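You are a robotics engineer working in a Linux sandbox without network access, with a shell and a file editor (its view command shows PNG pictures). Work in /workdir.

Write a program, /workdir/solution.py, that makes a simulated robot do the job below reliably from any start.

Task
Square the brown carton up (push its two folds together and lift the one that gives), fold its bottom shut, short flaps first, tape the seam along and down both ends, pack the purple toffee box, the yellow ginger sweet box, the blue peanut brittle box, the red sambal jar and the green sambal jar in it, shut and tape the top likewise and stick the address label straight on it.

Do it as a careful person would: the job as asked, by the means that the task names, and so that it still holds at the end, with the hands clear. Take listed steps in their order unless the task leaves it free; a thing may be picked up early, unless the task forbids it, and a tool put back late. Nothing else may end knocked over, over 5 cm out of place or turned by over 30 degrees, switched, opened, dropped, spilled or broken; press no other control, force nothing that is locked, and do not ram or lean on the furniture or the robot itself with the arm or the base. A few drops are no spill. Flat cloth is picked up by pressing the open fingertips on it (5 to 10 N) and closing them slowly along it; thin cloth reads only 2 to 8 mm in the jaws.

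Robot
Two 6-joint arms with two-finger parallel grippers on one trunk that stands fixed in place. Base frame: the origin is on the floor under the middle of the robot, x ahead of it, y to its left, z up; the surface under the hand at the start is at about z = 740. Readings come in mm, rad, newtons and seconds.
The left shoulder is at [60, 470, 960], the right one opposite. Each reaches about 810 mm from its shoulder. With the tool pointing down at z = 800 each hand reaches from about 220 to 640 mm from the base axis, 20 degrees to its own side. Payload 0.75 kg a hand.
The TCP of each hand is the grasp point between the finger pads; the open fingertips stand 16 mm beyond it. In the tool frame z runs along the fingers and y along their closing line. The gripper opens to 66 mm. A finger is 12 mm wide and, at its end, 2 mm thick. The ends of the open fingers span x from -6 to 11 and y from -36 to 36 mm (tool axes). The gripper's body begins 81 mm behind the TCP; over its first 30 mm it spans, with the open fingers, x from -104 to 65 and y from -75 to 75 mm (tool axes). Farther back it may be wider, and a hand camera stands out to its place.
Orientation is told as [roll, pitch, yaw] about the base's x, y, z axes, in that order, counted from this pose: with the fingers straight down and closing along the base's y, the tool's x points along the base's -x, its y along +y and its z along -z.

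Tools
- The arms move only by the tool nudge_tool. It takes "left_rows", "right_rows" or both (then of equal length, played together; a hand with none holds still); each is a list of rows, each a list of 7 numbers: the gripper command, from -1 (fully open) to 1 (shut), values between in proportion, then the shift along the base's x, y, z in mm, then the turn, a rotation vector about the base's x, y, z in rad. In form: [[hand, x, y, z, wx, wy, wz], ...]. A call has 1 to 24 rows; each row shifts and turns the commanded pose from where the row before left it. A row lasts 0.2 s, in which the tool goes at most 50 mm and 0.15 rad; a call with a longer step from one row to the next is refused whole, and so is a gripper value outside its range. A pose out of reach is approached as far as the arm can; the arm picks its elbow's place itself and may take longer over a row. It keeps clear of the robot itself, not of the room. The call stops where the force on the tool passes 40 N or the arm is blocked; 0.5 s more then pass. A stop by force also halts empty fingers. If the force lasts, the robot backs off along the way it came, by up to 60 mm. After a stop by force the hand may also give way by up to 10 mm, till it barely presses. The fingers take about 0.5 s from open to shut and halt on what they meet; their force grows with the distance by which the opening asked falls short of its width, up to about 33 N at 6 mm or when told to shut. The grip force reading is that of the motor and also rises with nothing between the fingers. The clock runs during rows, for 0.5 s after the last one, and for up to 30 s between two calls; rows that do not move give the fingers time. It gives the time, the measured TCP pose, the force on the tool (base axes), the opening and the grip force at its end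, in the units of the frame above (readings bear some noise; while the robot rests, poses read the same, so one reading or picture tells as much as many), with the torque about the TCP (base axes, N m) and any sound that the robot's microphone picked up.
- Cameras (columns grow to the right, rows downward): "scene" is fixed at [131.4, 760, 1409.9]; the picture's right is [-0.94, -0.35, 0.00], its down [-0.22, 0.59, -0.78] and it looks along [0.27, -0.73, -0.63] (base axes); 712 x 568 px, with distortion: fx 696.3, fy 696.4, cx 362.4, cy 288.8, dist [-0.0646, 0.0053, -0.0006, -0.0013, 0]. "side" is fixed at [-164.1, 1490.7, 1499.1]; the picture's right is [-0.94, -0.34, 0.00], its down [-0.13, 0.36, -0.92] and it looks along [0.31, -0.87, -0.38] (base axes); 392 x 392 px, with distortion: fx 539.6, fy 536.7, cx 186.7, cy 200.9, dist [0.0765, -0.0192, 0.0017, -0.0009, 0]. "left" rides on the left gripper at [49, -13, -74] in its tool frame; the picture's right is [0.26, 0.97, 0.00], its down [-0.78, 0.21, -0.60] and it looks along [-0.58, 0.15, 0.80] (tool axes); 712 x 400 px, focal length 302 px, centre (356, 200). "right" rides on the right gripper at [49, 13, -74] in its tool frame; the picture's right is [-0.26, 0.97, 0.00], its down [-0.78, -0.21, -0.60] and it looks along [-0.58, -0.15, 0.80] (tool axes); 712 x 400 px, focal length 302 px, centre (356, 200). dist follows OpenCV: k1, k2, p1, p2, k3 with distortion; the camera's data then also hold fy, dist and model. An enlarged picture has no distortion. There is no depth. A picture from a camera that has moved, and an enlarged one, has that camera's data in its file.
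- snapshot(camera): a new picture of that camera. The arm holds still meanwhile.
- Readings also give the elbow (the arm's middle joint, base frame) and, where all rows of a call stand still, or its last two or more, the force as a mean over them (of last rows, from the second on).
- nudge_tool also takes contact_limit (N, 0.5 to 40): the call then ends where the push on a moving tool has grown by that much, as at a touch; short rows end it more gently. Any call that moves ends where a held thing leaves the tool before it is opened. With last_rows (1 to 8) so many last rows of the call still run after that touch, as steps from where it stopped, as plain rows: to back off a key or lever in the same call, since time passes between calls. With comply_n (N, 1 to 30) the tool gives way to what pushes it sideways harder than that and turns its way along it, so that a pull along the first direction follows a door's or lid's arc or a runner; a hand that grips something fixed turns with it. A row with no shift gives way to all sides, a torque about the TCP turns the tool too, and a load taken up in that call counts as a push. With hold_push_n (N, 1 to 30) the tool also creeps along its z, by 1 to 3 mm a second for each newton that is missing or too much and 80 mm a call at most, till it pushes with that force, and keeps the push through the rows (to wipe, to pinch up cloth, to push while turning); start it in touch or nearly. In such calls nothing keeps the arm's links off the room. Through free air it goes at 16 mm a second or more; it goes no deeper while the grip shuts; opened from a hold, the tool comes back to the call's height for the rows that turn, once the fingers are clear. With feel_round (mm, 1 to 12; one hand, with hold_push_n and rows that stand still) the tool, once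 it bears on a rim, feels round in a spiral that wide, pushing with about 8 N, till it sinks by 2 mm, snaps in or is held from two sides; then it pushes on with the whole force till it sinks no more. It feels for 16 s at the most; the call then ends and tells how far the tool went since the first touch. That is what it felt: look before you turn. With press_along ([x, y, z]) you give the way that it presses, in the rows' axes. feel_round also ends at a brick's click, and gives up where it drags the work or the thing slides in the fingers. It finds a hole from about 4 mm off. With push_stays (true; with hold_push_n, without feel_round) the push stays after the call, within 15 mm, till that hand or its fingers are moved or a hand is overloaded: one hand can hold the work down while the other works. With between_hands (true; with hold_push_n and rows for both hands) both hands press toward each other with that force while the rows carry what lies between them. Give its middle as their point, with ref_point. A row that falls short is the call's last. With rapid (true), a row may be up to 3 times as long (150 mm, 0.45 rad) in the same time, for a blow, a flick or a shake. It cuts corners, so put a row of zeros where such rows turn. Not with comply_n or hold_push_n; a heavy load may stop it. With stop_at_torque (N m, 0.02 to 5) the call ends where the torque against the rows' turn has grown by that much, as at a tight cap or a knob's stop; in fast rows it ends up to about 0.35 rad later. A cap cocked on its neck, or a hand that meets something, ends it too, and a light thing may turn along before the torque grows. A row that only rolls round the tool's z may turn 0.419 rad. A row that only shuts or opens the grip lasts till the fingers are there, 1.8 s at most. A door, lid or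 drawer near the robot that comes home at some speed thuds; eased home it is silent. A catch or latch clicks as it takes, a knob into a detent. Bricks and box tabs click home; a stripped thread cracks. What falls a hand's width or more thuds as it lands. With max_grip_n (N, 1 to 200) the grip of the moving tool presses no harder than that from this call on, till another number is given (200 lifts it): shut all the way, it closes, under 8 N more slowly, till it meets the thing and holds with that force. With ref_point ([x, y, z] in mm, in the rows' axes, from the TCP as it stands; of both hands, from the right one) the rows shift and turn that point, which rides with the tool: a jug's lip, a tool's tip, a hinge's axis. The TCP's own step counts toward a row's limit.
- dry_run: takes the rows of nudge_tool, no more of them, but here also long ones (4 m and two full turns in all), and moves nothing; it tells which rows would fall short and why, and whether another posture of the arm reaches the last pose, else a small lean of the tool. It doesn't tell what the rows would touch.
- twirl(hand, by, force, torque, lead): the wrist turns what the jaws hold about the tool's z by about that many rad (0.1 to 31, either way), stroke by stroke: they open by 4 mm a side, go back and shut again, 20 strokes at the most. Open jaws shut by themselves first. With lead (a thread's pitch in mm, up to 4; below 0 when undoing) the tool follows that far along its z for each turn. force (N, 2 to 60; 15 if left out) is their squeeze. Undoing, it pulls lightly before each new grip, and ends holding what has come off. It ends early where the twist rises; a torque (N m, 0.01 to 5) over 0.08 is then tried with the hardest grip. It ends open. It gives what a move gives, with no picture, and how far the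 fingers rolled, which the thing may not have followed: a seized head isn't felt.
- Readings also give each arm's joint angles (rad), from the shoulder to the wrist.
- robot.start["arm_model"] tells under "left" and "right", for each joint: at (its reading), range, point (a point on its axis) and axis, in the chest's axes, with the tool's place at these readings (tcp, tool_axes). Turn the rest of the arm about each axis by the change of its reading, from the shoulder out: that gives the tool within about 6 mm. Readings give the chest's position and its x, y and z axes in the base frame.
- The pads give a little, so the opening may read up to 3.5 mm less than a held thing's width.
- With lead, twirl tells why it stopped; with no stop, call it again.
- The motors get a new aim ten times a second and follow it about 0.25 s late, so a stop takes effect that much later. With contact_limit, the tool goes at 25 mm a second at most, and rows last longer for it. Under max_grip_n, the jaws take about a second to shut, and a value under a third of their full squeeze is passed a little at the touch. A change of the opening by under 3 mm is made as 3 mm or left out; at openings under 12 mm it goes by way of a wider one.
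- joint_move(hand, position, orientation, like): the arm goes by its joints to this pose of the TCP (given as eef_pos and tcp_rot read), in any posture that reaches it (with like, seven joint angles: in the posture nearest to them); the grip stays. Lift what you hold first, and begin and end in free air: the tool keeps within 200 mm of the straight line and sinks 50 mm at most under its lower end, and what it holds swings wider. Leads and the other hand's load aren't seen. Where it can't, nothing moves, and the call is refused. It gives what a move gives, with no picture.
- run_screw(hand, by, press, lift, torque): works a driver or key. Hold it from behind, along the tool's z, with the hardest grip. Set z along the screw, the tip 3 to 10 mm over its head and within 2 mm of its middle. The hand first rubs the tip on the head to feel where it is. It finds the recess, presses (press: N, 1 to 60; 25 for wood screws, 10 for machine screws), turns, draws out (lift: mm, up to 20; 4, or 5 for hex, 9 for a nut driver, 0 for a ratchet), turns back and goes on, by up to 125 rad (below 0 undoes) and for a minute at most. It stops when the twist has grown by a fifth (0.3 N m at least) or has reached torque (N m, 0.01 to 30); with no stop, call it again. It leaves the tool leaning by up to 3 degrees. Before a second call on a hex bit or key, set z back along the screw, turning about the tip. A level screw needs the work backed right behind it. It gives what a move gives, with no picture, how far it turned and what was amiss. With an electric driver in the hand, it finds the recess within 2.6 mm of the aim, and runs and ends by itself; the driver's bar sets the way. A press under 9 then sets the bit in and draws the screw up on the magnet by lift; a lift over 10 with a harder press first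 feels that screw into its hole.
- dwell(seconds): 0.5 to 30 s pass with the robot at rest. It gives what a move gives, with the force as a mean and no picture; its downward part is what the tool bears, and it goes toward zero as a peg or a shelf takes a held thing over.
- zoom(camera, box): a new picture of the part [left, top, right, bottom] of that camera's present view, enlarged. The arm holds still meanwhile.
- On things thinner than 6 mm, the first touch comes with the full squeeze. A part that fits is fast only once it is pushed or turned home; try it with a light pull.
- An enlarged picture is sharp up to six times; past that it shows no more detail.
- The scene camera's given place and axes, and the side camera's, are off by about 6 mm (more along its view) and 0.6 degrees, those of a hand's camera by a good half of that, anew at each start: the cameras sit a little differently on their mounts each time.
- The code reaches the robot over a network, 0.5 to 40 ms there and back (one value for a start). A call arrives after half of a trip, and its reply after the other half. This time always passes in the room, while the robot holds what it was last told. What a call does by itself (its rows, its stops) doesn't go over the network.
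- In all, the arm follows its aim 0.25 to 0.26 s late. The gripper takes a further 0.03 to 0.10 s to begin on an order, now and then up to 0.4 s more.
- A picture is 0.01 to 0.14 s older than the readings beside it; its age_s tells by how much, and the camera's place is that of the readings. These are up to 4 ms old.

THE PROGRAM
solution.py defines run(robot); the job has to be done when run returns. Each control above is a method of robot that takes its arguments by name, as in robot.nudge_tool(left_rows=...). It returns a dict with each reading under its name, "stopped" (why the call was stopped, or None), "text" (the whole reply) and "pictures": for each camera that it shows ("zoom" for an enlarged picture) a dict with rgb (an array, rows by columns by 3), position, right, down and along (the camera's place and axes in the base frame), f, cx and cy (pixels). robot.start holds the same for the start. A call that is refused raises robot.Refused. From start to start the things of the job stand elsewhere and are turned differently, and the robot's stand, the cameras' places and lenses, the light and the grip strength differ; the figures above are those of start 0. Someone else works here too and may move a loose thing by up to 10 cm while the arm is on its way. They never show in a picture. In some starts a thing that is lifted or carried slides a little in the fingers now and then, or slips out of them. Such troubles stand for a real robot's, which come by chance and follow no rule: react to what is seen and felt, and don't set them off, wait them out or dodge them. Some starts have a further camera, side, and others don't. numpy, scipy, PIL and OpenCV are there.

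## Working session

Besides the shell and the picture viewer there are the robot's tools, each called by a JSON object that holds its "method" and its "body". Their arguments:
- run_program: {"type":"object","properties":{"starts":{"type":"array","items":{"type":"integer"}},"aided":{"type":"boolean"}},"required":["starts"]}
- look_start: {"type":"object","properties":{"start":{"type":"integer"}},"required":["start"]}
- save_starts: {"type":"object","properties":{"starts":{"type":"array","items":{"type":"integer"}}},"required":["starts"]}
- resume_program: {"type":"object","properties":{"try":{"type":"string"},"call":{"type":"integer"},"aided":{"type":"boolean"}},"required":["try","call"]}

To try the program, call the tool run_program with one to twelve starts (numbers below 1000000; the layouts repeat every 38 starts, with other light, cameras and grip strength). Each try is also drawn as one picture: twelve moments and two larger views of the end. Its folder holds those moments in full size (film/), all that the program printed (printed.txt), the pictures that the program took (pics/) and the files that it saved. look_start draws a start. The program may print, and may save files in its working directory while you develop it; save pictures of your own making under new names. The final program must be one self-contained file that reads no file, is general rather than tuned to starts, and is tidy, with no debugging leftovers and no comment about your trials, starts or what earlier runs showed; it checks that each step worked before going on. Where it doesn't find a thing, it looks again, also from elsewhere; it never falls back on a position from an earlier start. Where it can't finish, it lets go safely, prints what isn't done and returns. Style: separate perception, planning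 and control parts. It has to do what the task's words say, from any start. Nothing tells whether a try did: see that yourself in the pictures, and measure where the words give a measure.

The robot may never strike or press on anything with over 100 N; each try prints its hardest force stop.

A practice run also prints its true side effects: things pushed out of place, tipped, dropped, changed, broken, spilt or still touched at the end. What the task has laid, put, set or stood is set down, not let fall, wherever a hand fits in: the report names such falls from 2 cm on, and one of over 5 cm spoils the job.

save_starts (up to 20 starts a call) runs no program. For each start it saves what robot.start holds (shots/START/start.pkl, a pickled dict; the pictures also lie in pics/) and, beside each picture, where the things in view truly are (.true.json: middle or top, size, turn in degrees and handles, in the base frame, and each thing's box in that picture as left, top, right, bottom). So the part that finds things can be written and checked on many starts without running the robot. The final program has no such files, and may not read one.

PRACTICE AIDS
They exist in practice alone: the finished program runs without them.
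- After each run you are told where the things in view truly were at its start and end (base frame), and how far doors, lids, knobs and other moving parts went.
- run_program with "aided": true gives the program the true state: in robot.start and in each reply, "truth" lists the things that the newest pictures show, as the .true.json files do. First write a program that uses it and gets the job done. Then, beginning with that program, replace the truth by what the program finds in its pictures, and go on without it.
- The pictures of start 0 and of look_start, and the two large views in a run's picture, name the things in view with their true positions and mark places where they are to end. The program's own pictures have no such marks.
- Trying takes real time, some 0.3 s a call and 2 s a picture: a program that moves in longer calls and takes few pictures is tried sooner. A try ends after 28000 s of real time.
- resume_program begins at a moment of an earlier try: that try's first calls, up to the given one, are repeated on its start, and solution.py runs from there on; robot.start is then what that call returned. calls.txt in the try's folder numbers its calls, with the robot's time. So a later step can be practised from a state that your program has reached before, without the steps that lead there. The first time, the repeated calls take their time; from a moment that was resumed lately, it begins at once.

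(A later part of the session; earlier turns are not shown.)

View /workdir/dev/v.png

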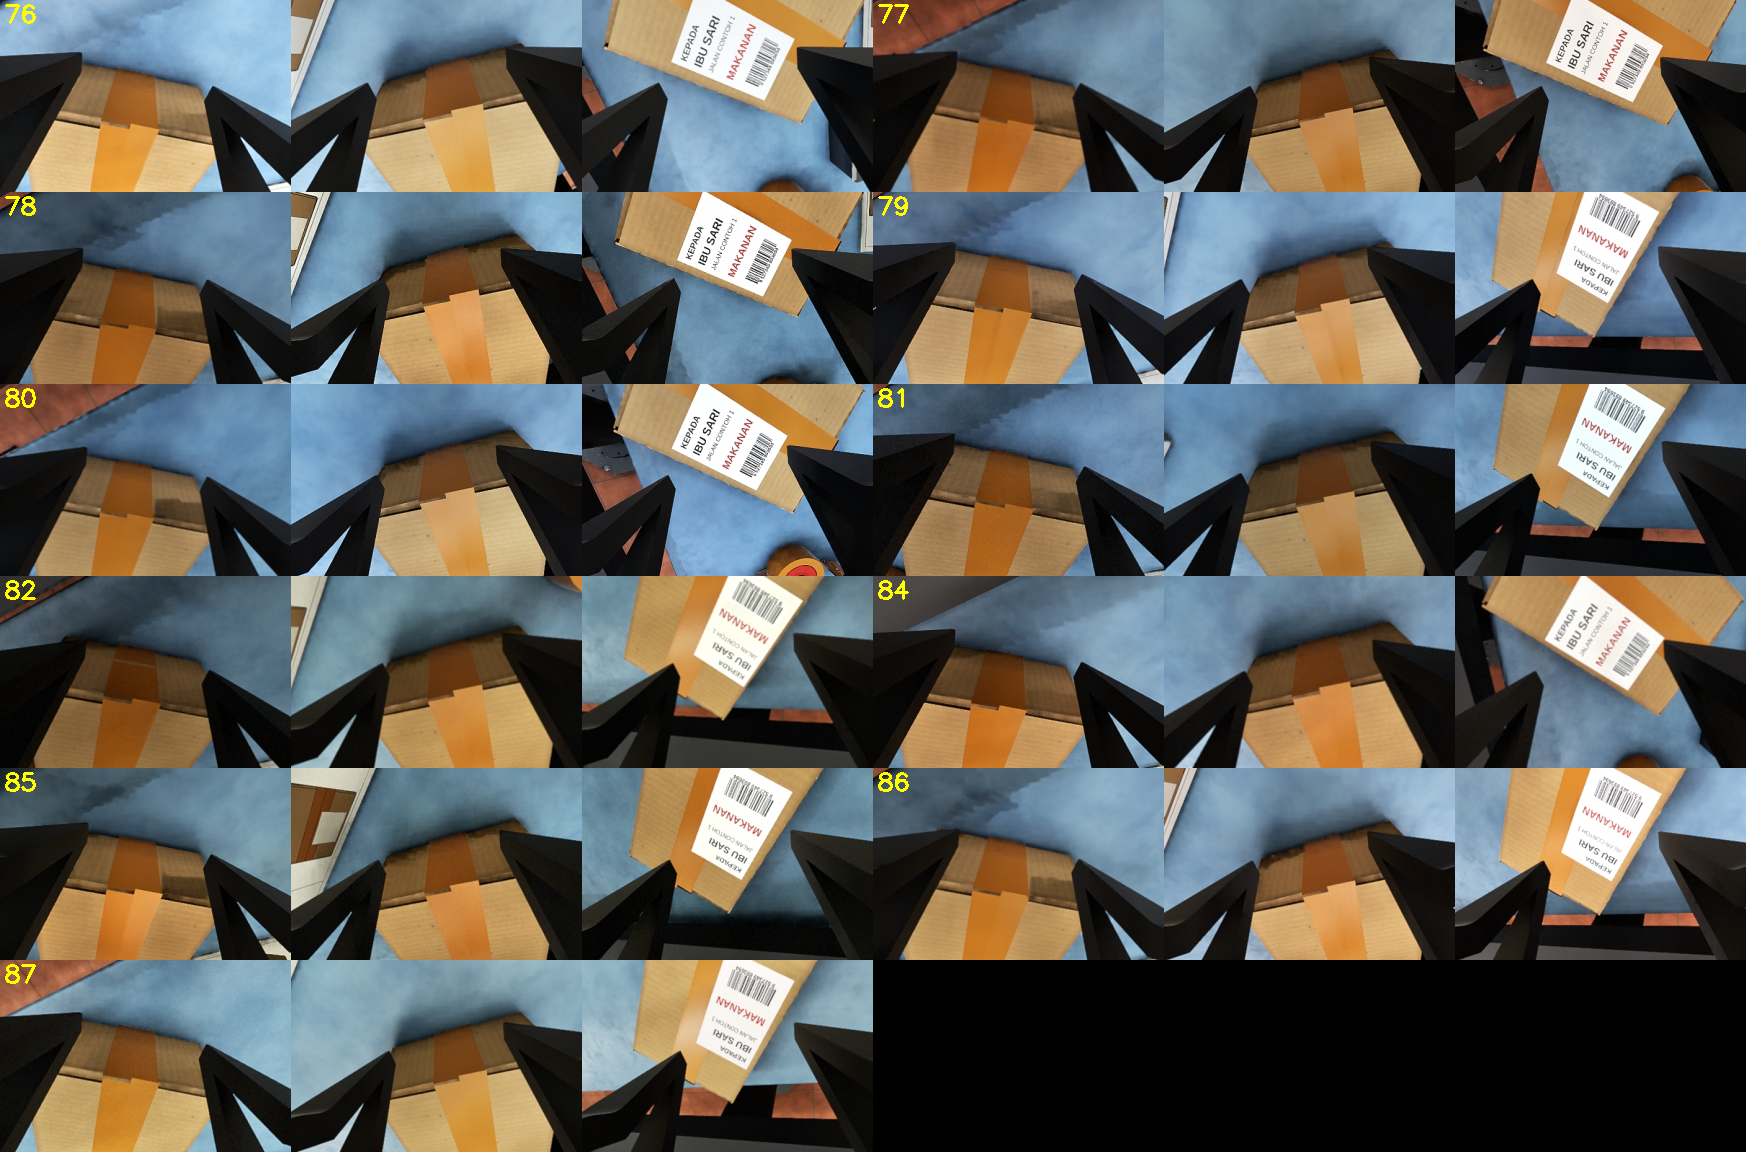

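{"method": "run_program", "body": {"starts": [88,89,90,91,92,93,94,95,96,97,98,99]}}

```text
start 88: the program ran to its end; ended at 1245 s after 755 calls; force stops 0; side effects: none; picture: runs/133_start88/film.png
truly, at the start (base frame, mm): brown carton middle [282.0, -74.0, 742.0], turned -85.0 degrees; purple toffee box middle [408.0, 164.0, 756.0], turned 11.0 degrees; brown carton inside top [238.0, -78.0, 828.0], turned -85.0 degrees; yellow ginger sweet box middle [547.0, -104.0, 755.0], turned 70.0 degrees; blue peanut brittle box middle [516.0, 76.0, 757.0], turned 168.0 degrees; red sambal jar middle [253.0, 191.0, 770.0], turned 123.0 degrees; green sambal jar middle [250.0, 297.0, 770.0], turned -153.0 degrees; address label middle [622.0, -428.0, 815.0], turned -97.0 degrees; brown carton back wall middle [296.0, -243.0, 752.0], turned to 178.0 degrees (shut 90.0, open 0.0); brown carton back top flap middle [390.0, -235.0, 752.0], turned to 0.0 degrees (shut 90.0, open 0.0); brown carton front top flap middle [376.0, -66.0, 742.0], turned to 0.0 degrees (shut 90.0, open 0.0); brown carton left wall middle [279.0, -39.0, 749.0], turned to 2.0 degrees (shut 90.0, open 0.0); brown carton left top flap middle [369.0, -31.0, 749.0], turned to 0.0 degrees (shut 90.0, open 0.0); brown carton right wall middle [299.0, -278.0, 745.0], turned to 2.0 degrees (shut 90.0, open 0.0); brown carton right top flap middle [389.0, -271.0, 745.0], turned to -0.0 degrees (shut 90.0, open 0.0); brown carton back bottom flap middle [203.0, -251.0, 752.0], turned to 0.0 degrees (shut 90.0, open 0.0)
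truly, at the end (base frame, mm): brown carton middle [361.0, -155.0, 792.0], turned 145.0 degrees; purple toffee box middle [424.0, -52.0, 763.0], turned 147.0 degrees; brown carton inside top [410.0, -84.0, 748.0], turned 145.0 degrees; yellow ginger sweet box middle [423.0, -38.0, 794.0], turned 147.0 degrees; blue peanut brittle box middle [381.0, -121.0, 765.0], turned -34.0 degrees; red sambal jar middle [365.0, 11.0, 777.0], turned 80.0 degrees; address label middle [622.0, -428.0, 815.0], turned -97.0 degrees; red tape gun middle [393.0, -486.0, 769.0], turned 11.0 degrees; brown carton front top flap middle [385.0, -120.0, 843.0], turned to 90.0 degrees (shut 90.0, open 0.0); brown carton left top flap middle [474.0, -128.0, 839.0], turned to 90.7 degrees (shut 90.0, open 0.0); brown carton left wall middle [510.0, -153.0, 792.0], turned to 89.3 degrees (shut 90.0, open 0.0); label feeder middle [648.0, -431.0, 777.0], turned -97.0 degrees; brown carton back top flap middle [434.0, -47.0, 843.0], turned to 90.3 degrees (shut 90.0, open 0.0); brown carton right top flap middle [345.0, -38.0, 839.0], turned to 90.0 degrees (shut 90.0, open 0.0)
truly, parts that move: brown carton back wall turns from 90 (shut) to 0 (open) degrees: 178 at the start, 45 to 178 on the way, 90.7 at the end; brown carton back top flap turns from 90 (shut) to 0 (open) degrees: 0 at the start, -0.6 to 90.3 on the way, 90.3 at the end; brown carton front top flap turns from 90 (shut) to 0 (open) degrees: 0 at the start, -0.1 to 90.4 on the way, 90 at the end; brown carton left wall turns from 90 (shut) to 0 (open) degrees: 2 at the start, 2 to 135 on the way, 89.3 at the end; brown carton left top flap turns from 90 (shut) to 0 (open) degrees: 0 at the start, 0 to 149.6 on the way, 90.7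 at the end; brown carton right wall turns from 90 (shut) to 0 (open) degrees: 2 at the start, 2 to 135 on the way, 89.3 at the end; brown carton right top flap turns from 90 (shut) to 0 (open) degrees: -0 at the start, -0 to 96.7 on the way, 90 at the end; brown carton back bottom flap turns from 90 (shut) to 0 (open) degrees: 0 at the start, -3.1 to 90.4 on the way, 90 at the end
Stopped: the tape does not cover the seam and both ends
Not done: tape the top; stick the label on

start 89: the program ran to its end; ended at 1251 s after 753 calls; force stops 0; side effects: none; picture: runs/133_start89/film.png
truly, at the start (base frame, mm): brown carton middle [359.0, -17.0, 742.0], turned -79.0 degrees; purple toffee box middle [266.0, 333.0, 756.0], turned 169.0 degrees; brown carton inside top [316.0, -26.0, 828.0], turned -79.0 degrees; yellow ginger sweet box middle [445.0, 317.0, 755.0], turned 28.0 degrees; blue peanut brittle box middle [545.0, -91.0, 757.0], turned -72.0 degrees; red sambal jar middle [485.0, 196.0, 770.0], turned 5.0 degrees; green sambal jar middle [251.0, 209.0, 770.0], turned -152.0 degrees; address label middle [588.0, -410.0, 815.0], turned -89.0 degrees; brown carton front bottom flap middle [267.0, -35.0, 742.0], turned to 0.0 degrees (shut 90.0, open 0.0); brown carton left bottom flap middle [264.0, 0.0, 749.0], turned to 0.0 degrees (shut 90.0, open 0.0); brown carton back bottom flap middle [299.0, -202.0, 752.0], turned to 0.0 degrees (shut 90.0, open 0.0); brown carton left wall middle [353.0, 17.0, 749.0], turned to 2.0 degrees (shut 90.0, open 0.0); brown carton left top flap middle [441.0, 34.0, 749.0], turned to 0.0 degrees (shut 90.0, open 0.0); brown carton back wall middle [392.0, -184.0, 752.0], turned to 178.0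 degrees (shut 90.0, open 0.0); brown carton front top flap middle [452.0, 0.0, 742.0], turned to 0.0 degrees (shut 90.0, open 0.0); brown carton back top flap middle [484.0, -166.0, 752.0], turned to 0.0 degrees (shut 90.0, open 0.0)
truly, at the end (base frame, mm): brown carton middle [355.0, -159.0, 792.0], turned 143.0 degrees; purple toffee box middle [429.0, -56.0, 763.0], turned -35.0 degrees; brown carton inside top [408.0, -90.0, 748.0], turned 143.0 degrees; yellow ginger sweet box middle [424.0, -43.0, 794.0], turned -34.0 degrees; blue peanut brittle box middle [381.0, -122.0, 765.0], turned 145.0 degrees; red sambal jar middle [370.0, 6.0, 777.0], turned 172.0 degrees; green sambal jar middle [315.0, -68.0, 777.0], turned -79.0 degrees; address label middle [384.0, -126.0, 845.0], turned 54.0 degrees; red tape gun middle [371.0, -561.0, 769.0], turned -12.0 degrees; brown carton front top flap middle [381.0, -125.0, 843.0], turned to 90.2 degrees (shut 90.0, open 0.0); brown carton left top flap middle [468.0, -137.0, 839.0], turned to 89.9 degrees (shut 90.0, open 0.0); label feeder middle [614.0, -409.0, 777.0], turned -89.0 degrees; brown carton left wall middle [503.0, -162.0, 792.0], turned to 88.2 degrees (shut 90.0, open 0.0); brown carton back top flap middle [430.0, -52.0, 843.0], turned to 90.2 degrees (shut 90.0, open 0.0); brown carton right top flap middle [344.0, -40.0, 839.0], turned to 89.9 degrees (shut 90.0, open 0.0); brown carton front bottom flap middle [381.0, -125.0, 742.0], turned to 90.0 degrees (shut 90.0, open 0.0)
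truly, parts that move: brown carton front bottom flap turns from 90 (shut) to 0 (open) degrees: 0 at the start, -2.2 to 90.3 on the way, 90 at the end; brown carton left bottom flap turns from 90 (shut) to 0 (open) degrees: 0 at the start, 0 to 150.8 on the way, 89.7 at the end; brown carton back bottom flap turns from 90 (shut) to 0 (open) degrees: 0 at the start, -3.5 to 90.3 on the way, 90 at the end; brown carton left wall turns from 90 (shut) to 0 (open) degrees: 2 at the start, 2 to 135 on the way, 88.2 at the end; brown carton left top flap turns from 90 (shut) to 0 (open) degrees: 0 at the start, 0 to 147.9 on the way, 89.9 at the end; brown carton back wall turns from 90 (shut) to 0 (open) degrees: 178 at the start, 45 to 178 on the way, 91.8 at the end; brown carton front top flap turns from 90 (shut) to 0 (open) degrees: 0 at the start, 0 to 90.3 on the way, 90.2 at the end; brown carton back top flap turns from 90 (shut) to 0 (open) degrees: 0 at the start, -0.6 to 90.3 on the way, 90.2 at the end
The carton is packed, taped and labelled.

start 90: the program ran to its end; ended at 1089 s after 658 calls; force stops 0; side effects: none; picture: runs/133_start90/film.png
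truly, at the start (base frame, mm): brown carton middle [365.0, 35.0, 742.0], turned -90.0 degrees; purple toffee box middle [400.0, 371.0, 756.0], turned -168.0 degrees; brown carton inside top [320.0, 35.0, 828.0], turned -90.0 degrees; yellow ginger sweet box middle [448.0, 280.0, 755.0], turned -87.0 degrees; blue peanut brittle box middle [555.0, 336.0, 757.0], turned 47.0 degrees; red sambal jar middle [217.0, 404.0, 770.0], turned 125.0 degrees; green sambal jar middle [237.0, 315.0, 770.0], turned -173.0 degrees; address label middle [585.0, -300.0, 815.0], turned -90.0 degrees; brown carton left bottom flap middle [275.0, 70.0, 749.0], turned to 0.0 degrees (shut 90.0, open 0.0); brown carton front bottom flap middle [271.0, 35.0, 742.0], turned to 0.0 degrees (shut 90.0, open 0.0); brown carton left wall middle [365.0, 70.0, 749.0], turned to 2.0 degrees (shut 90.0, open 0.0); brown carton back bottom flap middle [271.0, -135.0, 752.0], turned to 0.0 degrees (shut 90.0, open 0.0); brown carton back wall middle [365.0, -135.0, 752.0], turned to 178.0 degrees (shut 90.0, open 0.0); brown carton left top flap middle [455.0, 70.0, 749.0], turned to 0.0 degrees (shut 90.0, open 0.0); brown carton front top flap middle [459.0, 35.0, 742.0], turned to 0.0 degrees (shut 90.0, open 0.0); brown carton back top flap middle [459.0, -135.0, 752.0], turned to 0.0 degrees (shut 90.0, open 0.0)
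truly, at the end (base frame, mm): brown carton middle [336.0, -112.0, 792.0], turned 143.0 degrees; purple toffee box middle [408.0, -9.0, 763.0], turned -35.0 degrees; brown carton inside top [388.0, -43.0, 748.0], turned 143.0 degrees; yellow ginger sweet box middle [401.0, 6.0, 794.0], turned -35.0 degrees; blue peanut brittle box middle [358.0, -76.0, 765.0], turned -37.0 degrees; red sambal jar middle [345.0, 55.0, 777.0], turned 59.0 degrees; green sambal jar middle [294.0, -20.0, 777.0], turned -46.0 degrees; address label middle [360.0, -74.0, 845.0], turned 53.0 degrees; red tape gun middle [363.0, -419.0, 769.0], turned 1.0 degrees; brown carton front top flap middle [362.0, -78.0, 843.0], turned to 90.3 degrees (shut 90.0, open 0.0); brown carton left top flap middle [449.0, -89.0, 839.0], turned to 90.0 degrees (shut 90.0, open 0.0); label feeder middle [611.0, -300.0, 777.0], turned -90.0 degrees; brown carton left wall middle [484.0, -114.0, 792.0], turned to 88.4 degrees (shut 90.0, open 0.0)
truly, parts that move: brown carton left bottom flap turns from 90 (shut) to 0 (open) degrees: 0 at the start, 0 to 144 on the way, 89.7 at the end; brown carton front bottom flap turns from 90 (shut) to 0 (open) degrees: 0 at the start, -0.6 to 90.3 on the way, 90 at the end; brown carton left wall turns from 90 (shut) to 0 (open) degrees: 2 at the start, 2 to 135 on the way, 88.4 at the end; brown carton back bottom flap turns from 90 (shut) to 0 (open) degrees: 0 at the start, -2.7 to 90.3 on the way, 90 at the end; brown carton back wall turns from 90 (shut) to 0 (open) degrees: 178 at the start, 45 to 178 on the way, 91.6 at the end; brown carton left top flap turns from 90 (shut) to 0 (open) degrees: 0 at the start, 0 to 145.5 on the way, 90 at the end; brown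 carton front top flap turns from 90 (shut) to 0 (open) degrees: 0 at the start, -0.4 to 90.3 on the way, 90.3 at the end; brown carton back top flap turns from 90 (shut) to 0 (open) degrees: 0 at the start, -1.2 to 90.3 on the way, 90.2 at the end
The carton is packed, taped and labelled.

start 91: the program ran to its end; ended at 1064 s after 651 calls; force stops 0; side effects: none; picture: runs/133_start91/film.png
truly, at the start (base frame, mm): brown carton middle [392.0, -96.0, 742.0], turned -87.0 degrees; purple toffee box middle [438.0, 149.0, 756.0], turned -31.0 degrees; brown carton inside top [348.0, -98.0, 828.0], turned -87.0 degrees; yellow ginger sweet box middle [385.0, 343.0, 755.0], turned 85.0 degrees; blue peanut brittle box middle [613.0, 264.0, 757.0], turned -148.0 degrees; red sambal jar middle [255.0, 226.0, 770.0], turned 176.0 degrees; green sambal jar middle [289.0, 107.0, 770.0], turned 88.0 degrees; address label middle [713.0, -378.0, 815.0], turned -56.0 degrees; brown carton left bottom flap middle [301.0, -65.0, 749.0], turned to 0.0 degrees (shut 90.0, open 0.0); brown carton front bottom flap middle [299.0, -101.0, 742.0], turned to 0.0 degrees (shut 90.0, open 0.0); brown carton left wall middle [391.0, -61.0, 749.0], turned to 2.0 degrees (shut 90.0, open 0.0); brown carton left top flap middle [480.0, -56.0, 749.0], turned to 0.0 degrees (shut 90.0, open 0.0); brown carton back bottom flap middle [308.0, -270.0, 752.0], turned to 0.0 degrees (shut 90.0, open 0.0); brown carton front top flap middle [486.0, -90.0, 742.0], turned to 0.0 degrees (shut 90.0, open 0.0); brown carton back wall middle [402.0, -265.0, 752.0], turned to 178.0 degrees (shut 90.0, open 0.0); brown carton right bottom flap middle [314.0, -305.0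, 745.0], turned to -0.0 degrees (shut 90.0, open 0.0)
truly, at the end (base frame, mm): brown carton middle [354.0, -164.0, 792.0], turned 142.0 degrees; purple toffee box middle [428.0, -64.0, 763.0], turned 145.0 degrees; brown carton inside top [407.0, -96.0, 748.0], turned 142.0 degrees; yellow ginger sweet box middle [418.0, -48.0, 794.0], turned -36.0 degrees; blue peanut brittle box middle [375.0, -128.0, 765.0], turned 143.0 degrees; red sambal jar middle [370.0, 2.0, 777.0], turned 120.0 degrees; green sambal jar middle [314.0, -75.0, 777.0], turned 22.0 degrees; address label middle [377.0, -134.0, 845.0], turned 54.0 degrees; red tape gun middle [451.0, -470.0, 769.0], turned 4.0 degrees; brown carton front top flap middle [380.0, -130.0, 843.0], turned to 90.2 degrees (shut 90.0, open 0.0); brown carton left top flap middle [465.0, -143.0, 839.0], turned to 90.7 degrees (shut 90.0, open 0.0); brown carton left wall middle [501.0, -168.0, 792.0], turned to 87.7 degrees (shut 90.0, open 0.0); brown carton back top flap middle [428.0, -57.0, 843.0], turned to 90.2 degrees (shut 90.0, open 0.0); brown carton right top flap middle [343.0, -44.0, 839.0], turned to 90.0 degrees (shut 90.0, open 0.0); brown carton front bottom flap middle [380.0, -130.0, 742.0], turned to 90.0 degrees (shut 90.0, open 0.0); brown carton left bottom flap middle [465.0, -143.0, 745.0], turned to 89.7 degrees (shut 90.0, open 0.0)
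truly, parts that move: brown carton left bottom flap turns from 90 (shut) to 0 (open) degrees: 0 at the start, 0 to 148.9 on the way, 89.7 at the end; brown carton front bottom flap turns from 90 (shut) to 0 (open) degrees: 0 at the start, -2.2 to 90.3 on the way, 90 at the end; brown carton left wall turns from 90 (shut) to 0 (open) degrees: 2 at the start, 2 to 135 on the way, 87.7 at the end; brown carton left top flap turns from 90 (shut) to 0 (open) degrees: 0 at the start, 0 to 149.9 on the way, 90.7 at the end; brown carton back bottom flap turns from 90 (shut) to 0 (open) degrees: 0 at the start, -2.3 to 90.3 on the way, 90 at the end; brown carton front top flap turns from 90 (shut) to 0 (open) degrees: 0 at the start, 0 to 90.3 on the way, 90.2 at the end; brown carton back wall turns from 90 (shut) to 0 (open) degrees: 178 at the start, 45 to 178 on the way, 92.3 at the end; brown carton right bottom flap turns from 90 (shut) to 0 (open) degrees: -0 at the start, -0 to 146.8 on the way, 89.7 at the end
The carton is packed, taped and labelled.

start 92: the program ran to its end; ended at 117 s after 73 calls; force stops 1, the hardest at 44 N; side effects: none; picture: runs/133_start92/film.png
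truly, at the start (base frame, mm): brown carton middle [381.0, 31.0, 742.0], turned -105.0 degrees; purple toffee box middle [433.0, 294.0, 756.0], turned -61.0 degrees; brown carton inside top [338.0, 43.0, 828.0], turned -105.0 degrees; yellow ginger sweet box middle [314.0, 312.0, 755.0], turned 5.0 degrees; blue peanut brittle box middle [551.0, 180.0, 757.0], turned -35.0 degrees; red sambal jar middle [319.0, 220.0, 770.0], turned 2.0 degrees; green sambal jar middle [249.0, 423.0, 770.0], turned 65.0 degrees; address label middle [662.0, -294.0, 815.0], turned -115.0 degrees; brown carton back wall middle [336.0, -133.0, 752.0], turned to 178.0 degrees (shut 90.0, open 0.0); brown carton back bottom flap middle [246.0, -108.0, 752.0], turned to 0.0 degrees (shut 90.0, open 0.0); brown carton left wall middle [391.0, 65.0, 749.0], turned to 2.0 degrees (shut 90.0, open 0.0); brown carton right wall middle [327.0, -167.0, 745.0], turned to 2.0 degrees (shut 90.0, open 0.0); brown carton back top flap middle [427.0, -158.0, 752.0], turned to 0.0 degrees (shut 90.0, open 0.0); brown carton front bottom flap middle [291.0, 56.0, 742.0], turned to 0.0 degrees (shut 90.0, open 0.0); brown carton left bottom flap middle [304.0, 89.0, 749.0], turned to 0.0 degrees (shut 90.0, open 0.0); brown carton front top flap middle [472.0, 6.0, 742.0], turned to 0.0 degrees (shut 90.0, open 0.0)
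truly, at the end (base frame, mm): brown carton middle [381.0, 31.0, 742.0], turned -105.0 degrees; purple toffee box middle [433.0, 294.0, 756.0], turned -61.0 degrees; brown carton inside top [338.0, 43.0, 828.0], turned -105.0 degrees; yellow ginger sweet box middle [242.0, 350.0, 755.0], turned 3.0 degrees; blue peanut brittle box middle [551.0, 180.0, 757.0], turned -35.0 degrees; red sambal jar middle [319.0, 220.0, 770.0], turned 2.0 degrees; green sambal jar middle [249.0, 423.0, 770.0], turned 65.0 degrees; address label middle [662.0, -294.0, 815.0], turned -115.0 degrees; red tape gun middle [402.0, -448.0, 769.0], turned 19.0 degrees; brown carton right top flap middle [413.0, -190.0, 745.0], turned to -0.0 degrees (shut 90.0, open 0.0); brown carton right wall middle [327.0, -167.0, 745.0], turned to 2.0 degrees (shut 90.0, open 0.0); brown carton back top flap middle [427.0, -158.0, 752.0], turned to 0.0 degrees (shut 90.0, open 0.0); brown carton back wall middle [336.0, -133.0, 752.0], turned to 178.0 degrees (shut 90.0, open 0.0); brown carton right bottom flap middle [240.0, -142.0, 745.0], turned to -0.0 degrees (shut 90.0, open 0.0)
truly, parts that move: brown carton back wall turns from 90 (shut) to 0 (open) degrees: 178 at the start, 178 to 178 on the way, 178 at the end; brown carton back bottom flap turns from 90 (shut) to 0 (open) degrees: 0 at the start, 0 to 0 on the way, 0 at the end; brown carton left wall turns from 90 (shut) to 0 (open) degrees: 2 at the start, 2 to 2 on the way, 2 at the end; brown carton right wall turns from 90 (shut) to 0 (open) degrees: 2 at the start, 2 to 2 on the way, 2 at the end; brown carton back top flap turns from 90 (shut) to 0 (open) degrees: 0 at the start, 0 to 0 on the way, 0 at the end; brown carton front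 bottom flap turns from 90 (shut) to 0 (open) degrees: 0 at the start, 0 to 0 on the way, 0 at the end; brown carton left bottom flap turns from 90 (shut) to 0 (open) degrees: 0 at the start, 0 to 0 on the way, 0 at the end; brown carton front top flap turns from 90 (shut) to 0 (open) degrees: 0 at the start, 0 to 0 on the way, 0 at the end
Stopped: an arm could not go on: stopped in row 4 (left hand): the force on the tool passed its limit at 44 N (the readings are from after the stop); the commanded pose is now the measured one
Not done: clear the place of work; square the carton up; stand it bottom up; fold the bottom shut; tape the bottom; turn the carton over; pack the goods; bring the carton within reach of both hands; fold the top shut; tape the top; stick the label on

start 93: the program ran to its end; ended at 1003 s after 600 calls; force stops 0; side effects: none; picture: runs/133_start93/film.png
truly, at the start (base frame, mm): brown carton middle [333.0, -27.0, 742.0], turned -74.0 degrees; purple toffee box middle [252.0, 350.0, 756.0], turned -94.0 degrees; brown carton inside top [290.0, -40.0, 828.0], turned -74.0 degrees; yellow ginger sweet box middle [524.0, 93.0, 755.0], turned 177.0 degrees; blue peanut brittle box middle [449.0, 206.0, 757.0], turned 138.0 degrees; red sambal jar middle [337.0, 174.0, 770.0], turned -113.0 degrees; green sambal jar middle [570.0, 246.0, 770.0], turned -39.0 degrees; address label middle [656.0, -359.0, 815.0], turned -58.0 degrees; brown carton left bottom flap middle [237.0, -19.0, 749.0], turned to 0.0 degrees (shut 90.0, open 0.0); brown carton front bottom flap middle [243.0, -54.0, 742.0], turned to 0.0 degrees (shut 90.0, open 0.0); brown carton left wall middle [323.0, 7.0, 749.0], turned to 2.0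 degrees (shut 90.0, open 0.0); brown carton back bottom flap middle [291.0, -217.0, 752.0], turned to 0.0 degrees (shut 90.0, open 0.0); brown carton back wall middle [381.0, -190.0, 752.0], turned to 178.0 degrees (shut 90.0, open 0.0); brown carton left top flap middle [409.0, 32.0, 749.0], turned to 0.0 degrees (shut 90.0, open 0.0); brown carton front top flap middle [423.0, -1.0, 742.0], turned to 0.0 degrees (shut 90.0, open 0.0); brown carton back top flap middle [471.0, -164.0, 752.0], turned to 0.0 degrees (shut 90.0, open 0.0)
truly, at the end (base frame, mm): brown carton middle [353.0, -158.0, 792.0], turned 143.0 degrees; purple toffee box middle [422.0, -54.0, 763.0], turned 145.0 degrees; brown carton inside top [404.0, -88.0, 748.0], turned 143.0 degrees; yellow ginger sweet box middle [417.0, -40.0, 794.0], turned -35.0 degrees; blue peanut brittle box middle [373.0, -121.0, 765.0], turned -36.0 degrees; red sambal jar middle [364.0, 10.0, 777.0], turned -44.0 degrees; green sambal jar middle [307.0, -73.0, 777.0], turned 155.0 degrees; address label middle [374.0, -116.0, 846.0], turned 55.0 degrees; red tape gun middle [366.0, -479.0, 769.0], turned 7.0 degrees; brown carton front top flap middle [378.0, -123.0, 843.0], turned to 90.1 degrees (shut 90.0, open 0.0); brown carton left top flap middle [465.0, -134.0, 839.0], turned to 89.8 degrees (shut 90.0, open 0.0); brown carton left wall middle [501.0, -159.0, 792.0], turned to 88.6 degrees (shut 90.0, open 0.0); brown carton back top flap middle [427.0, -50.0, 843.0], turned to 90.0 degrees (shut 90.0, open 0.0); brown carton right top flap middle [340.0, -39.0, 839.0], turned to 89.8 degrees (shut 90.0, open 0.0); brown carton front bottom flap middle [378.0, -123.0, 742.0], turned to 90.0 degrees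 (shut 90.0, open 0.0)
truly, parts that move: brown carton left bottom flap turns from 90 (shut) to 0 (open) degrees: 0 at the start, 0 to 151.2 on the way, 89.7 at the end; brown carton front bottom flap turns from 90 (shut) to 0 (open) degrees: 0 at the start, -2 to 90.3 on the way, 90 at the end; brown carton left wall turns from 90 (shut) to 0 (open) degrees: 2 at the start, 2 to 135 on the way, 88.6 at the end; brown carton back bottom flap turns from 90 (shut) to 0 (open) degrees: 0 at the start, -2.6 to 90.3 on the way, 90 at the end; brown carton back wall turns from 90 (shut) to 0 (open) degrees: 178 at the start, 45 to 178 on the way, 91.4 at the end; brown carton left top flap turns from 90 (shut) to 0 (open) degrees: 0 at the start, 0 to 145.9 on the way, 89.8 at the end; brown carton front top flap turns from 90 (shut) to 0 (open) degrees: 0 at the start, 0 to 90.3 on the way, 90.1 at the end; brown carton back top flap turns from 90 (shut) to 0 (open) degrees: 0 at the start, -0.4 to 90.3 on the way, 90 at the end
The carton is packed, taped and labelled.

start 94: the program ran to its end; ended at 1022 s after 617 calls; force stops 0; side effects: none; picture: runs/133_start94/film.png
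truly, at the start (base frame, mm): brown carton middle [328.0, -35.0, 742.0], turned -93.0 degrees; purple toffee box middle [547.0, 267.0, 756.0], turned -78.0 degrees; brown carton inside top [283.0, -33.0, 828.0], turned -93.0 degrees; yellow ginger sweet box middle [363.0, 367.0, 755.0], turned 105.0 degrees; blue peanut brittle box middle [548.0, 44.0, 757.0], turned 119.0 degrees; red sambal jar middle [353.0, 242.0, 770.0], turned -151.0 degrees; green sambal jar middle [234.0, 314.0, 770.0], turned -11.0 degrees; address label middle [640.0, -344.0, 815.0], turned -70.0 degrees; brown carton back wall middle [320.0, -205.0, 752.0], turned to 178.0 degrees (shut 90.0, open 0.0); brown carton left wall middle [330.0, 0.0, 749.0], turned to 2.0 degrees (shut 90.0, open 0.0); brown carton front top flap middle [422.0, -40.0, 742.0], turned to 0.0 degrees (shut 90.0, open 0.0); brown carton back top flap middle [413.0, -210.0, 752.0], turned to 0.0 degrees (shut 90.0, open 0.0); brown carton left top flap middle [420.0, -5.0, 749.0], turned to 0.0 degrees (shut 90.0, open 0.0); brown carton front bottom flap middle [234.0, -31.0, 742.0], turned to 0.0 degrees (shut 90.0, open 0.0); brown carton back bottom flap middle [226.0, -200.0, 752.0], turned to 0.0 degrees (shut 90.0, open 0.0); brown carton left bottom flap middle [240.0, 4.0, 749.0], turned to 0.0 degrees (shut 90.0, open 0.0)
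truly, at the end (base frame, mm): brown carton middle [359.0, -169.0, 792.0], turned 141.0 degrees; purple toffee box middle [433.0, -68.0, 763.0], turned -36.0 degrees; brown carton inside top [413.0, -101.0, 748.0], turned 141.0 degrees; yellow ginger sweet box middle [427.0, -52.0, 794.0], turned -36.0 degrees; blue peanut brittle box middle [382.0, -135.0, 765.0], turned 143.0 degrees; red sambal jar middle [371.0, -3.0, 777.0], turned -122.0 degrees; green sambal jar middle [318.0, -75.0, 777.0], turned -32.0 degrees; address label middle [385.0, -133.0, 846.0], turned 54.0 degrees; red tape gun middle [410.0, -415.0, 769.0], turned 21.0 degrees; brown carton front top flap middle [386.0, -135.0, 843.0], turned to 90.2 degrees (shut 90.0, open 0.0); brown carton left top flap middle [472.0, -149.0, 839.0], turned to 90.3 degrees (shut 90.0, open 0.0); brown carton left wall middle [507.0, -175.0, 792.0], turned to 88.4 degrees (shut 90.0, open 0.0); brown carton back top flap middle [437.0, -64.0, 843.0], turned to 90.2 degrees (shut 90.0, open 0.0); brown carton right top flap middle [350.0, -50.0, 839.0], turned to 89.9 degrees (shut 90.0, open 0.0); brown carton front bottom flap middle [386.0, -135.0, 742.0], turned to 90.0 degrees (shut 90.0, open 0.0); brown carton left bottom flap middle [472.0, -149.0, 745.0], turned to 89.7 degrees (shut 90.0, open 0.0)
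truly, parts that move: brown carton back wall turns from 90 (shut) to 0 (open) degrees: 178 at the start, 45 to 178 on the way, 91.6 at the end; brown carton left wall turns from 90 (shut) to 0 (open) degrees: 2 at the start, 2 to 135 on the way, 88.4 at the end; brown carton front top flap turns from 90 (shut) to 0 (open) degrees: 0 at the start, 0 to 90.3 on the way, 90.2 at the end; brown carton back top flap turns from 90 (shut) to 0 (open) degrees: 0 at the start, 0 to 90.3 on the way, 90.2 at the end; brown carton left top flap turns from 90 (shut) to 0 (open) degrees: 0 at the start, 0 to 149 on the way, 90.3 at the end; brown carton front bottom flap turns from 90 (shut) to 0 (open) degrees: 0 at the start, -1.6 to 90.3 on the way, 90 at the end; brown carton back bottom flap turns from 90 (shut) to 0 (open) degrees: 0 at the start, -2.8 to 90.3 on the way, 90 at the end; brown carton left bottom flap turns from 90 (shut) to 0 (open) degrees: 0 at the start, 0 to 146.4 on the way, 89.7 at the end
The carton is packed, taped and labelled.

start 95: the program ran to its end; ended at 1128 s after 664 calls; force stops 0; side effects: none; picture: runs/133_start95/film.png
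truly, at the start (base frame, mm): brown carton middle [441.0, -87.0, 742.0], turned -94.0 degrees; purple toffee box middle [570.0, 316.0, 756.0], turned -124.0 degrees; brown carton inside top [396.0, -84.0, 828.0], turned -94.0 degrees; yellow ginger sweet box middle [499.0, 149.0, 755.0], turned -17.0 degrees; blue peanut brittle box middle [615.0, 86.0, 757.0], turned -154.0 degrees; red sambal jar middle [367.0, 102.0, 770.0], turned 13.0 degrees; green sambal jar middle [440.0, 253.0, 770.0], turned -59.0 degrees; address label middle [729.0, -442.0, 815.0], turned -57.0 degrees; brown carton back bottom flap middle [335.0, -250.0, 752.0], turned to 0.0 degrees (shut 90.0, open 0.0); brown carton front bottom flap middle [347.0, -80.0, 742.0], turned to 0.0 degrees (shut 90.0, open 0.0); brown carton left bottom flap middle [354.0, -45.0, 749.0], turned to 0.0 degrees (shut 90.0, open 0.0); brown carton back wall middle [429.0, -256.0, 752.0], turned to 178.0 degrees (shut 90.0, open 0.0); brown carton right bottom flap middle [337.0, -285.0, 745.0], turned to -0.0 degrees (shut 90.0, open 0.0); brown carton left wall middle [443.0, -52.0, 749.0], turned to 2.0 degrees (shut 90.0, open 0.0); brown carton right wall middle [426.0, -291.0, 745.0], turned to 2.0 degrees (shut 90.0, open 0.0); brown carton back top flap middle [522.0, -263.0, 752.0], turned to 0.0 degrees (shut 90.0, open 0.0)
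truly, at the end (base frame, mm): brown carton middle [356.0, -160.0, 792.0], turned 142.0 degrees; purple toffee box middle [431.0, -60.0, 763.0], turned -37.0 degrees; brown carton inside top [409.0, -92.0, 748.0], turned 142.0 degrees; yellow ginger sweet box middle [424.0, -44.0, 794.0], turned -38.0 degrees; blue peanut brittle box middle [386.0, -127.0, 765.0], turned -39.0 degrees; red sambal jar middle [373.0, 6.0, 777.0], turned -53.0 degrees; green sambal jar middle [313.0, -76.0, 777.0], turned -51.0 degrees; address label middle [380.0, -126.0, 845.0], turned 52.0 degrees; red tape gun middle [481.0, -519.0, 769.0], turned 18.0 degrees; brown carton front top flap middle [382.0, -127.0, 843.0], turned to 90.2 degrees (shut 90.0, open 0.0); brown carton left top flap middle [469.0, -141.0, 839.0], turned to 89.9 degrees (shut 90.0, open 0.0); brown carton left wall middle [503.0, -167.0, 792.0], turned to 88.6 degrees (shut 90.0, open 0.0); brown carton back top flap middle [434.0, -56.0, 843.0], turned to 90.1 degrees (shut 90.0, open 0.0); brown carton right top flap middle [347.0, -42.0, 839.0], turned to 89.9 degrees (shut 90.0, open 0.0); brown carton front bottom flap middle [382.0, -127.0, 742.0], turned to 90.0 degrees (shut 90.0, open 0.0); brown carton left bottom flap middle [469.0, -141.0, 745.0], turned to 89.7 degrees (shut 90.0, open 0.0)
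truly, parts that move: brown carton back bottom flap turns from 90 (shut) to 0 (open) degrees: 0 at the start, -2.4 to 90.3 on the way, 90 at the end; brown carton front bottom flap turns from 90 (shut) to 0 (open) degrees: 0 at the start, -1 to 90.3 on the way, 90 at the end; brown carton left bottom flap turns from 90 (shut) to 0 (open) degrees: 0 at the start, 0 to 150.5 on the way, 89.7 at the end; brown carton back wall turns from 90 (shut) to 0 (open) degrees: 178 at the start, 45 to 178 on the way, 91.4 at the end; brown carton right bottom flap turns from 90 (shut) to 0 (open) degrees: -0 at the start, -0 to 143.7 on the way, 89.9 at the end; brown carton left wall turns from 90 (shut) to 0 (open) degrees: 2 at the start, 2 to 135 on the way, 88.6 at the end; brown carton right wall turns from 90 (shut) to 0 (open) degrees: 2 at the start, 2 to 135 on the way, 88.6 at the end; brown carton back top flap turns from 90 (shut) to 0 (open) degrees: 0 at the start, -0.2 to 90.3 on the way, 90.1 at the end
The carton is packed, taped and labelled.

start 96: the program ran to its end; ended at 1000 s after 613 calls; force stops 0; side effects: none; picture: runs/133_start96/film.png
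truly, at the start (base frame, mm): brown carton middle [408.0, 31.0, 742.0], turned -101.0 degrees; purple toffee box middle [402.0, 324.0, 756.0], turned -82.0 degrees; brown carton inside top [364.0, 40.0, 828.0], turned -101.0 degrees; yellow ginger sweet box middle [288.0, 250.0, 755.0], turned 74.0 degrees; blue peanut brittle box middle [506.0, 298.0, 757.0], turned 124.0 degrees; red sambal jar middle [371.0, 221.0, 770.0], turned 78.0 degrees; green sambal jar middle [423.0, 498.0, 770.0], turned -12.0 degrees; address label middle [710.0, -319.0, 815.0], turned -64.0 degrees; brown carton back wall middle [376.0, -135.0, 752.0], turned to 178.0 degrees (shut 90.0, open 0.0); brown carton back bottom flap middle [283.0, -117.0, 752.0], turned to 0.0 degrees (shut 90.0, open 0.0); brown carton front bottom flap middle [316.0, 49.0, 742.0], turned to 0.0 degrees (shut 90.0, open 0.0); brown carton left wall middle [415.0, 66.0, 749.0], turned to 2.0 degrees (shut 90.0, open 0.0); brown carton left bottom flap middle [327.0, 83.0, 749.0], turned to 0.0 degrees (shut 90.0, open 0.0); brown carton right wall middle [369.0, -170.0, 745.0], turned to 2.0 degrees (shut 90.0, open 0.0); brown carton right bottom flap middle [281.0, -153.0, 745.0], turned to -0.0 degrees (shut 90.0, open 0.0); brown carton back top flap middle [468.0, -153.0, 752.0], turned to 0.0 degrees (shut 90.0, open 0.0)
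truly, at the end (base frame, mm): brown carton middle [343.0, -152.0, 792.0], turned 143.0 degrees; purple toffee box middle [414.0, -48.0, 763.0], turned -35.0 degrees; brown carton inside top [396.0, -83.0, 748.0], turned 143.0 degrees; yellow ginger sweet box middle [409.0, -35.0, 794.0], turned -35.0 degrees; blue peanut brittle box middle [367.0, -115.0, 765.0], turned -36.0 degrees; red sambal jar middle [354.0, 13.0, 777.0], turned 104.0 degrees; green sambal jar middle [296.0, -70.0, 777.0], turned 45.0 degrees; address label middle [365.0, -111.0, 846.0], turned 51.0 degrees; red tape gun middle [440.0, -357.0, 769.0], turned 0.0 degrees; brown carton front top flap middle [369.0, -118.0, 843.0], turned to 90.3 degrees (shut 90.0, open 0.0); brown carton left top flap middle [455.0, -130.0, 839.0], turned to 90.0 degrees (shut 90.0, open 0.0); brown carton left wall middle [490.0, -155.0, 792.0], turned to 88.0 degrees (shut 90.0, open 0.0); brown carton back top flap middle [418.0, -45.0, 843.0], turned to 90.2 degrees (shut 90.0, open 0.0); brown carton left bottom flap middle [455.0, -130.0, 745.0], turned to 89.7 degrees (shut 90.0, open 0.0); brown carton right top flap middle [332.0, -33.0, 839.0], turned to 90.0 degrees (shut 90.0, open 0.0)
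truly, parts that move: brown carton back wall turns from 90 (shut) to 0 (open) degrees: 178 at the start, 45 to 178 on the way, 92 at the end; brown carton back bottom flap turns from 90 (shut) to 0 (open) degrees: 0 at the start, -3.4 to 90.3 on the way, 90 at the end; brown carton front bottom flap turns from 90 (shut) to 0 (open) degrees: 0 at the start, -1.8 to 90.3 on the way, 90.2 at the end; brown carton left wall turns from 90 (shut) to 0 (open) degrees: 2 at the start, 2 to 135 on the way, 88 at the end; brown carton left bottom flap turns from 90 (shut) to 0 (open) degrees: 0 at the start, 0 to 150.1 on the way, 89.7 at the end; brown carton right wall turns from 90 (shut) to 0 (open) degrees: 2 at the start, 2 to 135 on the way, 88 at the end; brown carton right bottom flap turns from 90 (shut) to 0 (open) degrees: -0 at the start, -0 to 143.9 on the way, 89.7 at the end; brown carton back top flap turns from 90 (shut) to 0 (open) degrees: 0 at the start, -1.4 to 90.3 on the way, 90.2 at the end
The carton is packed, taped and labelled.

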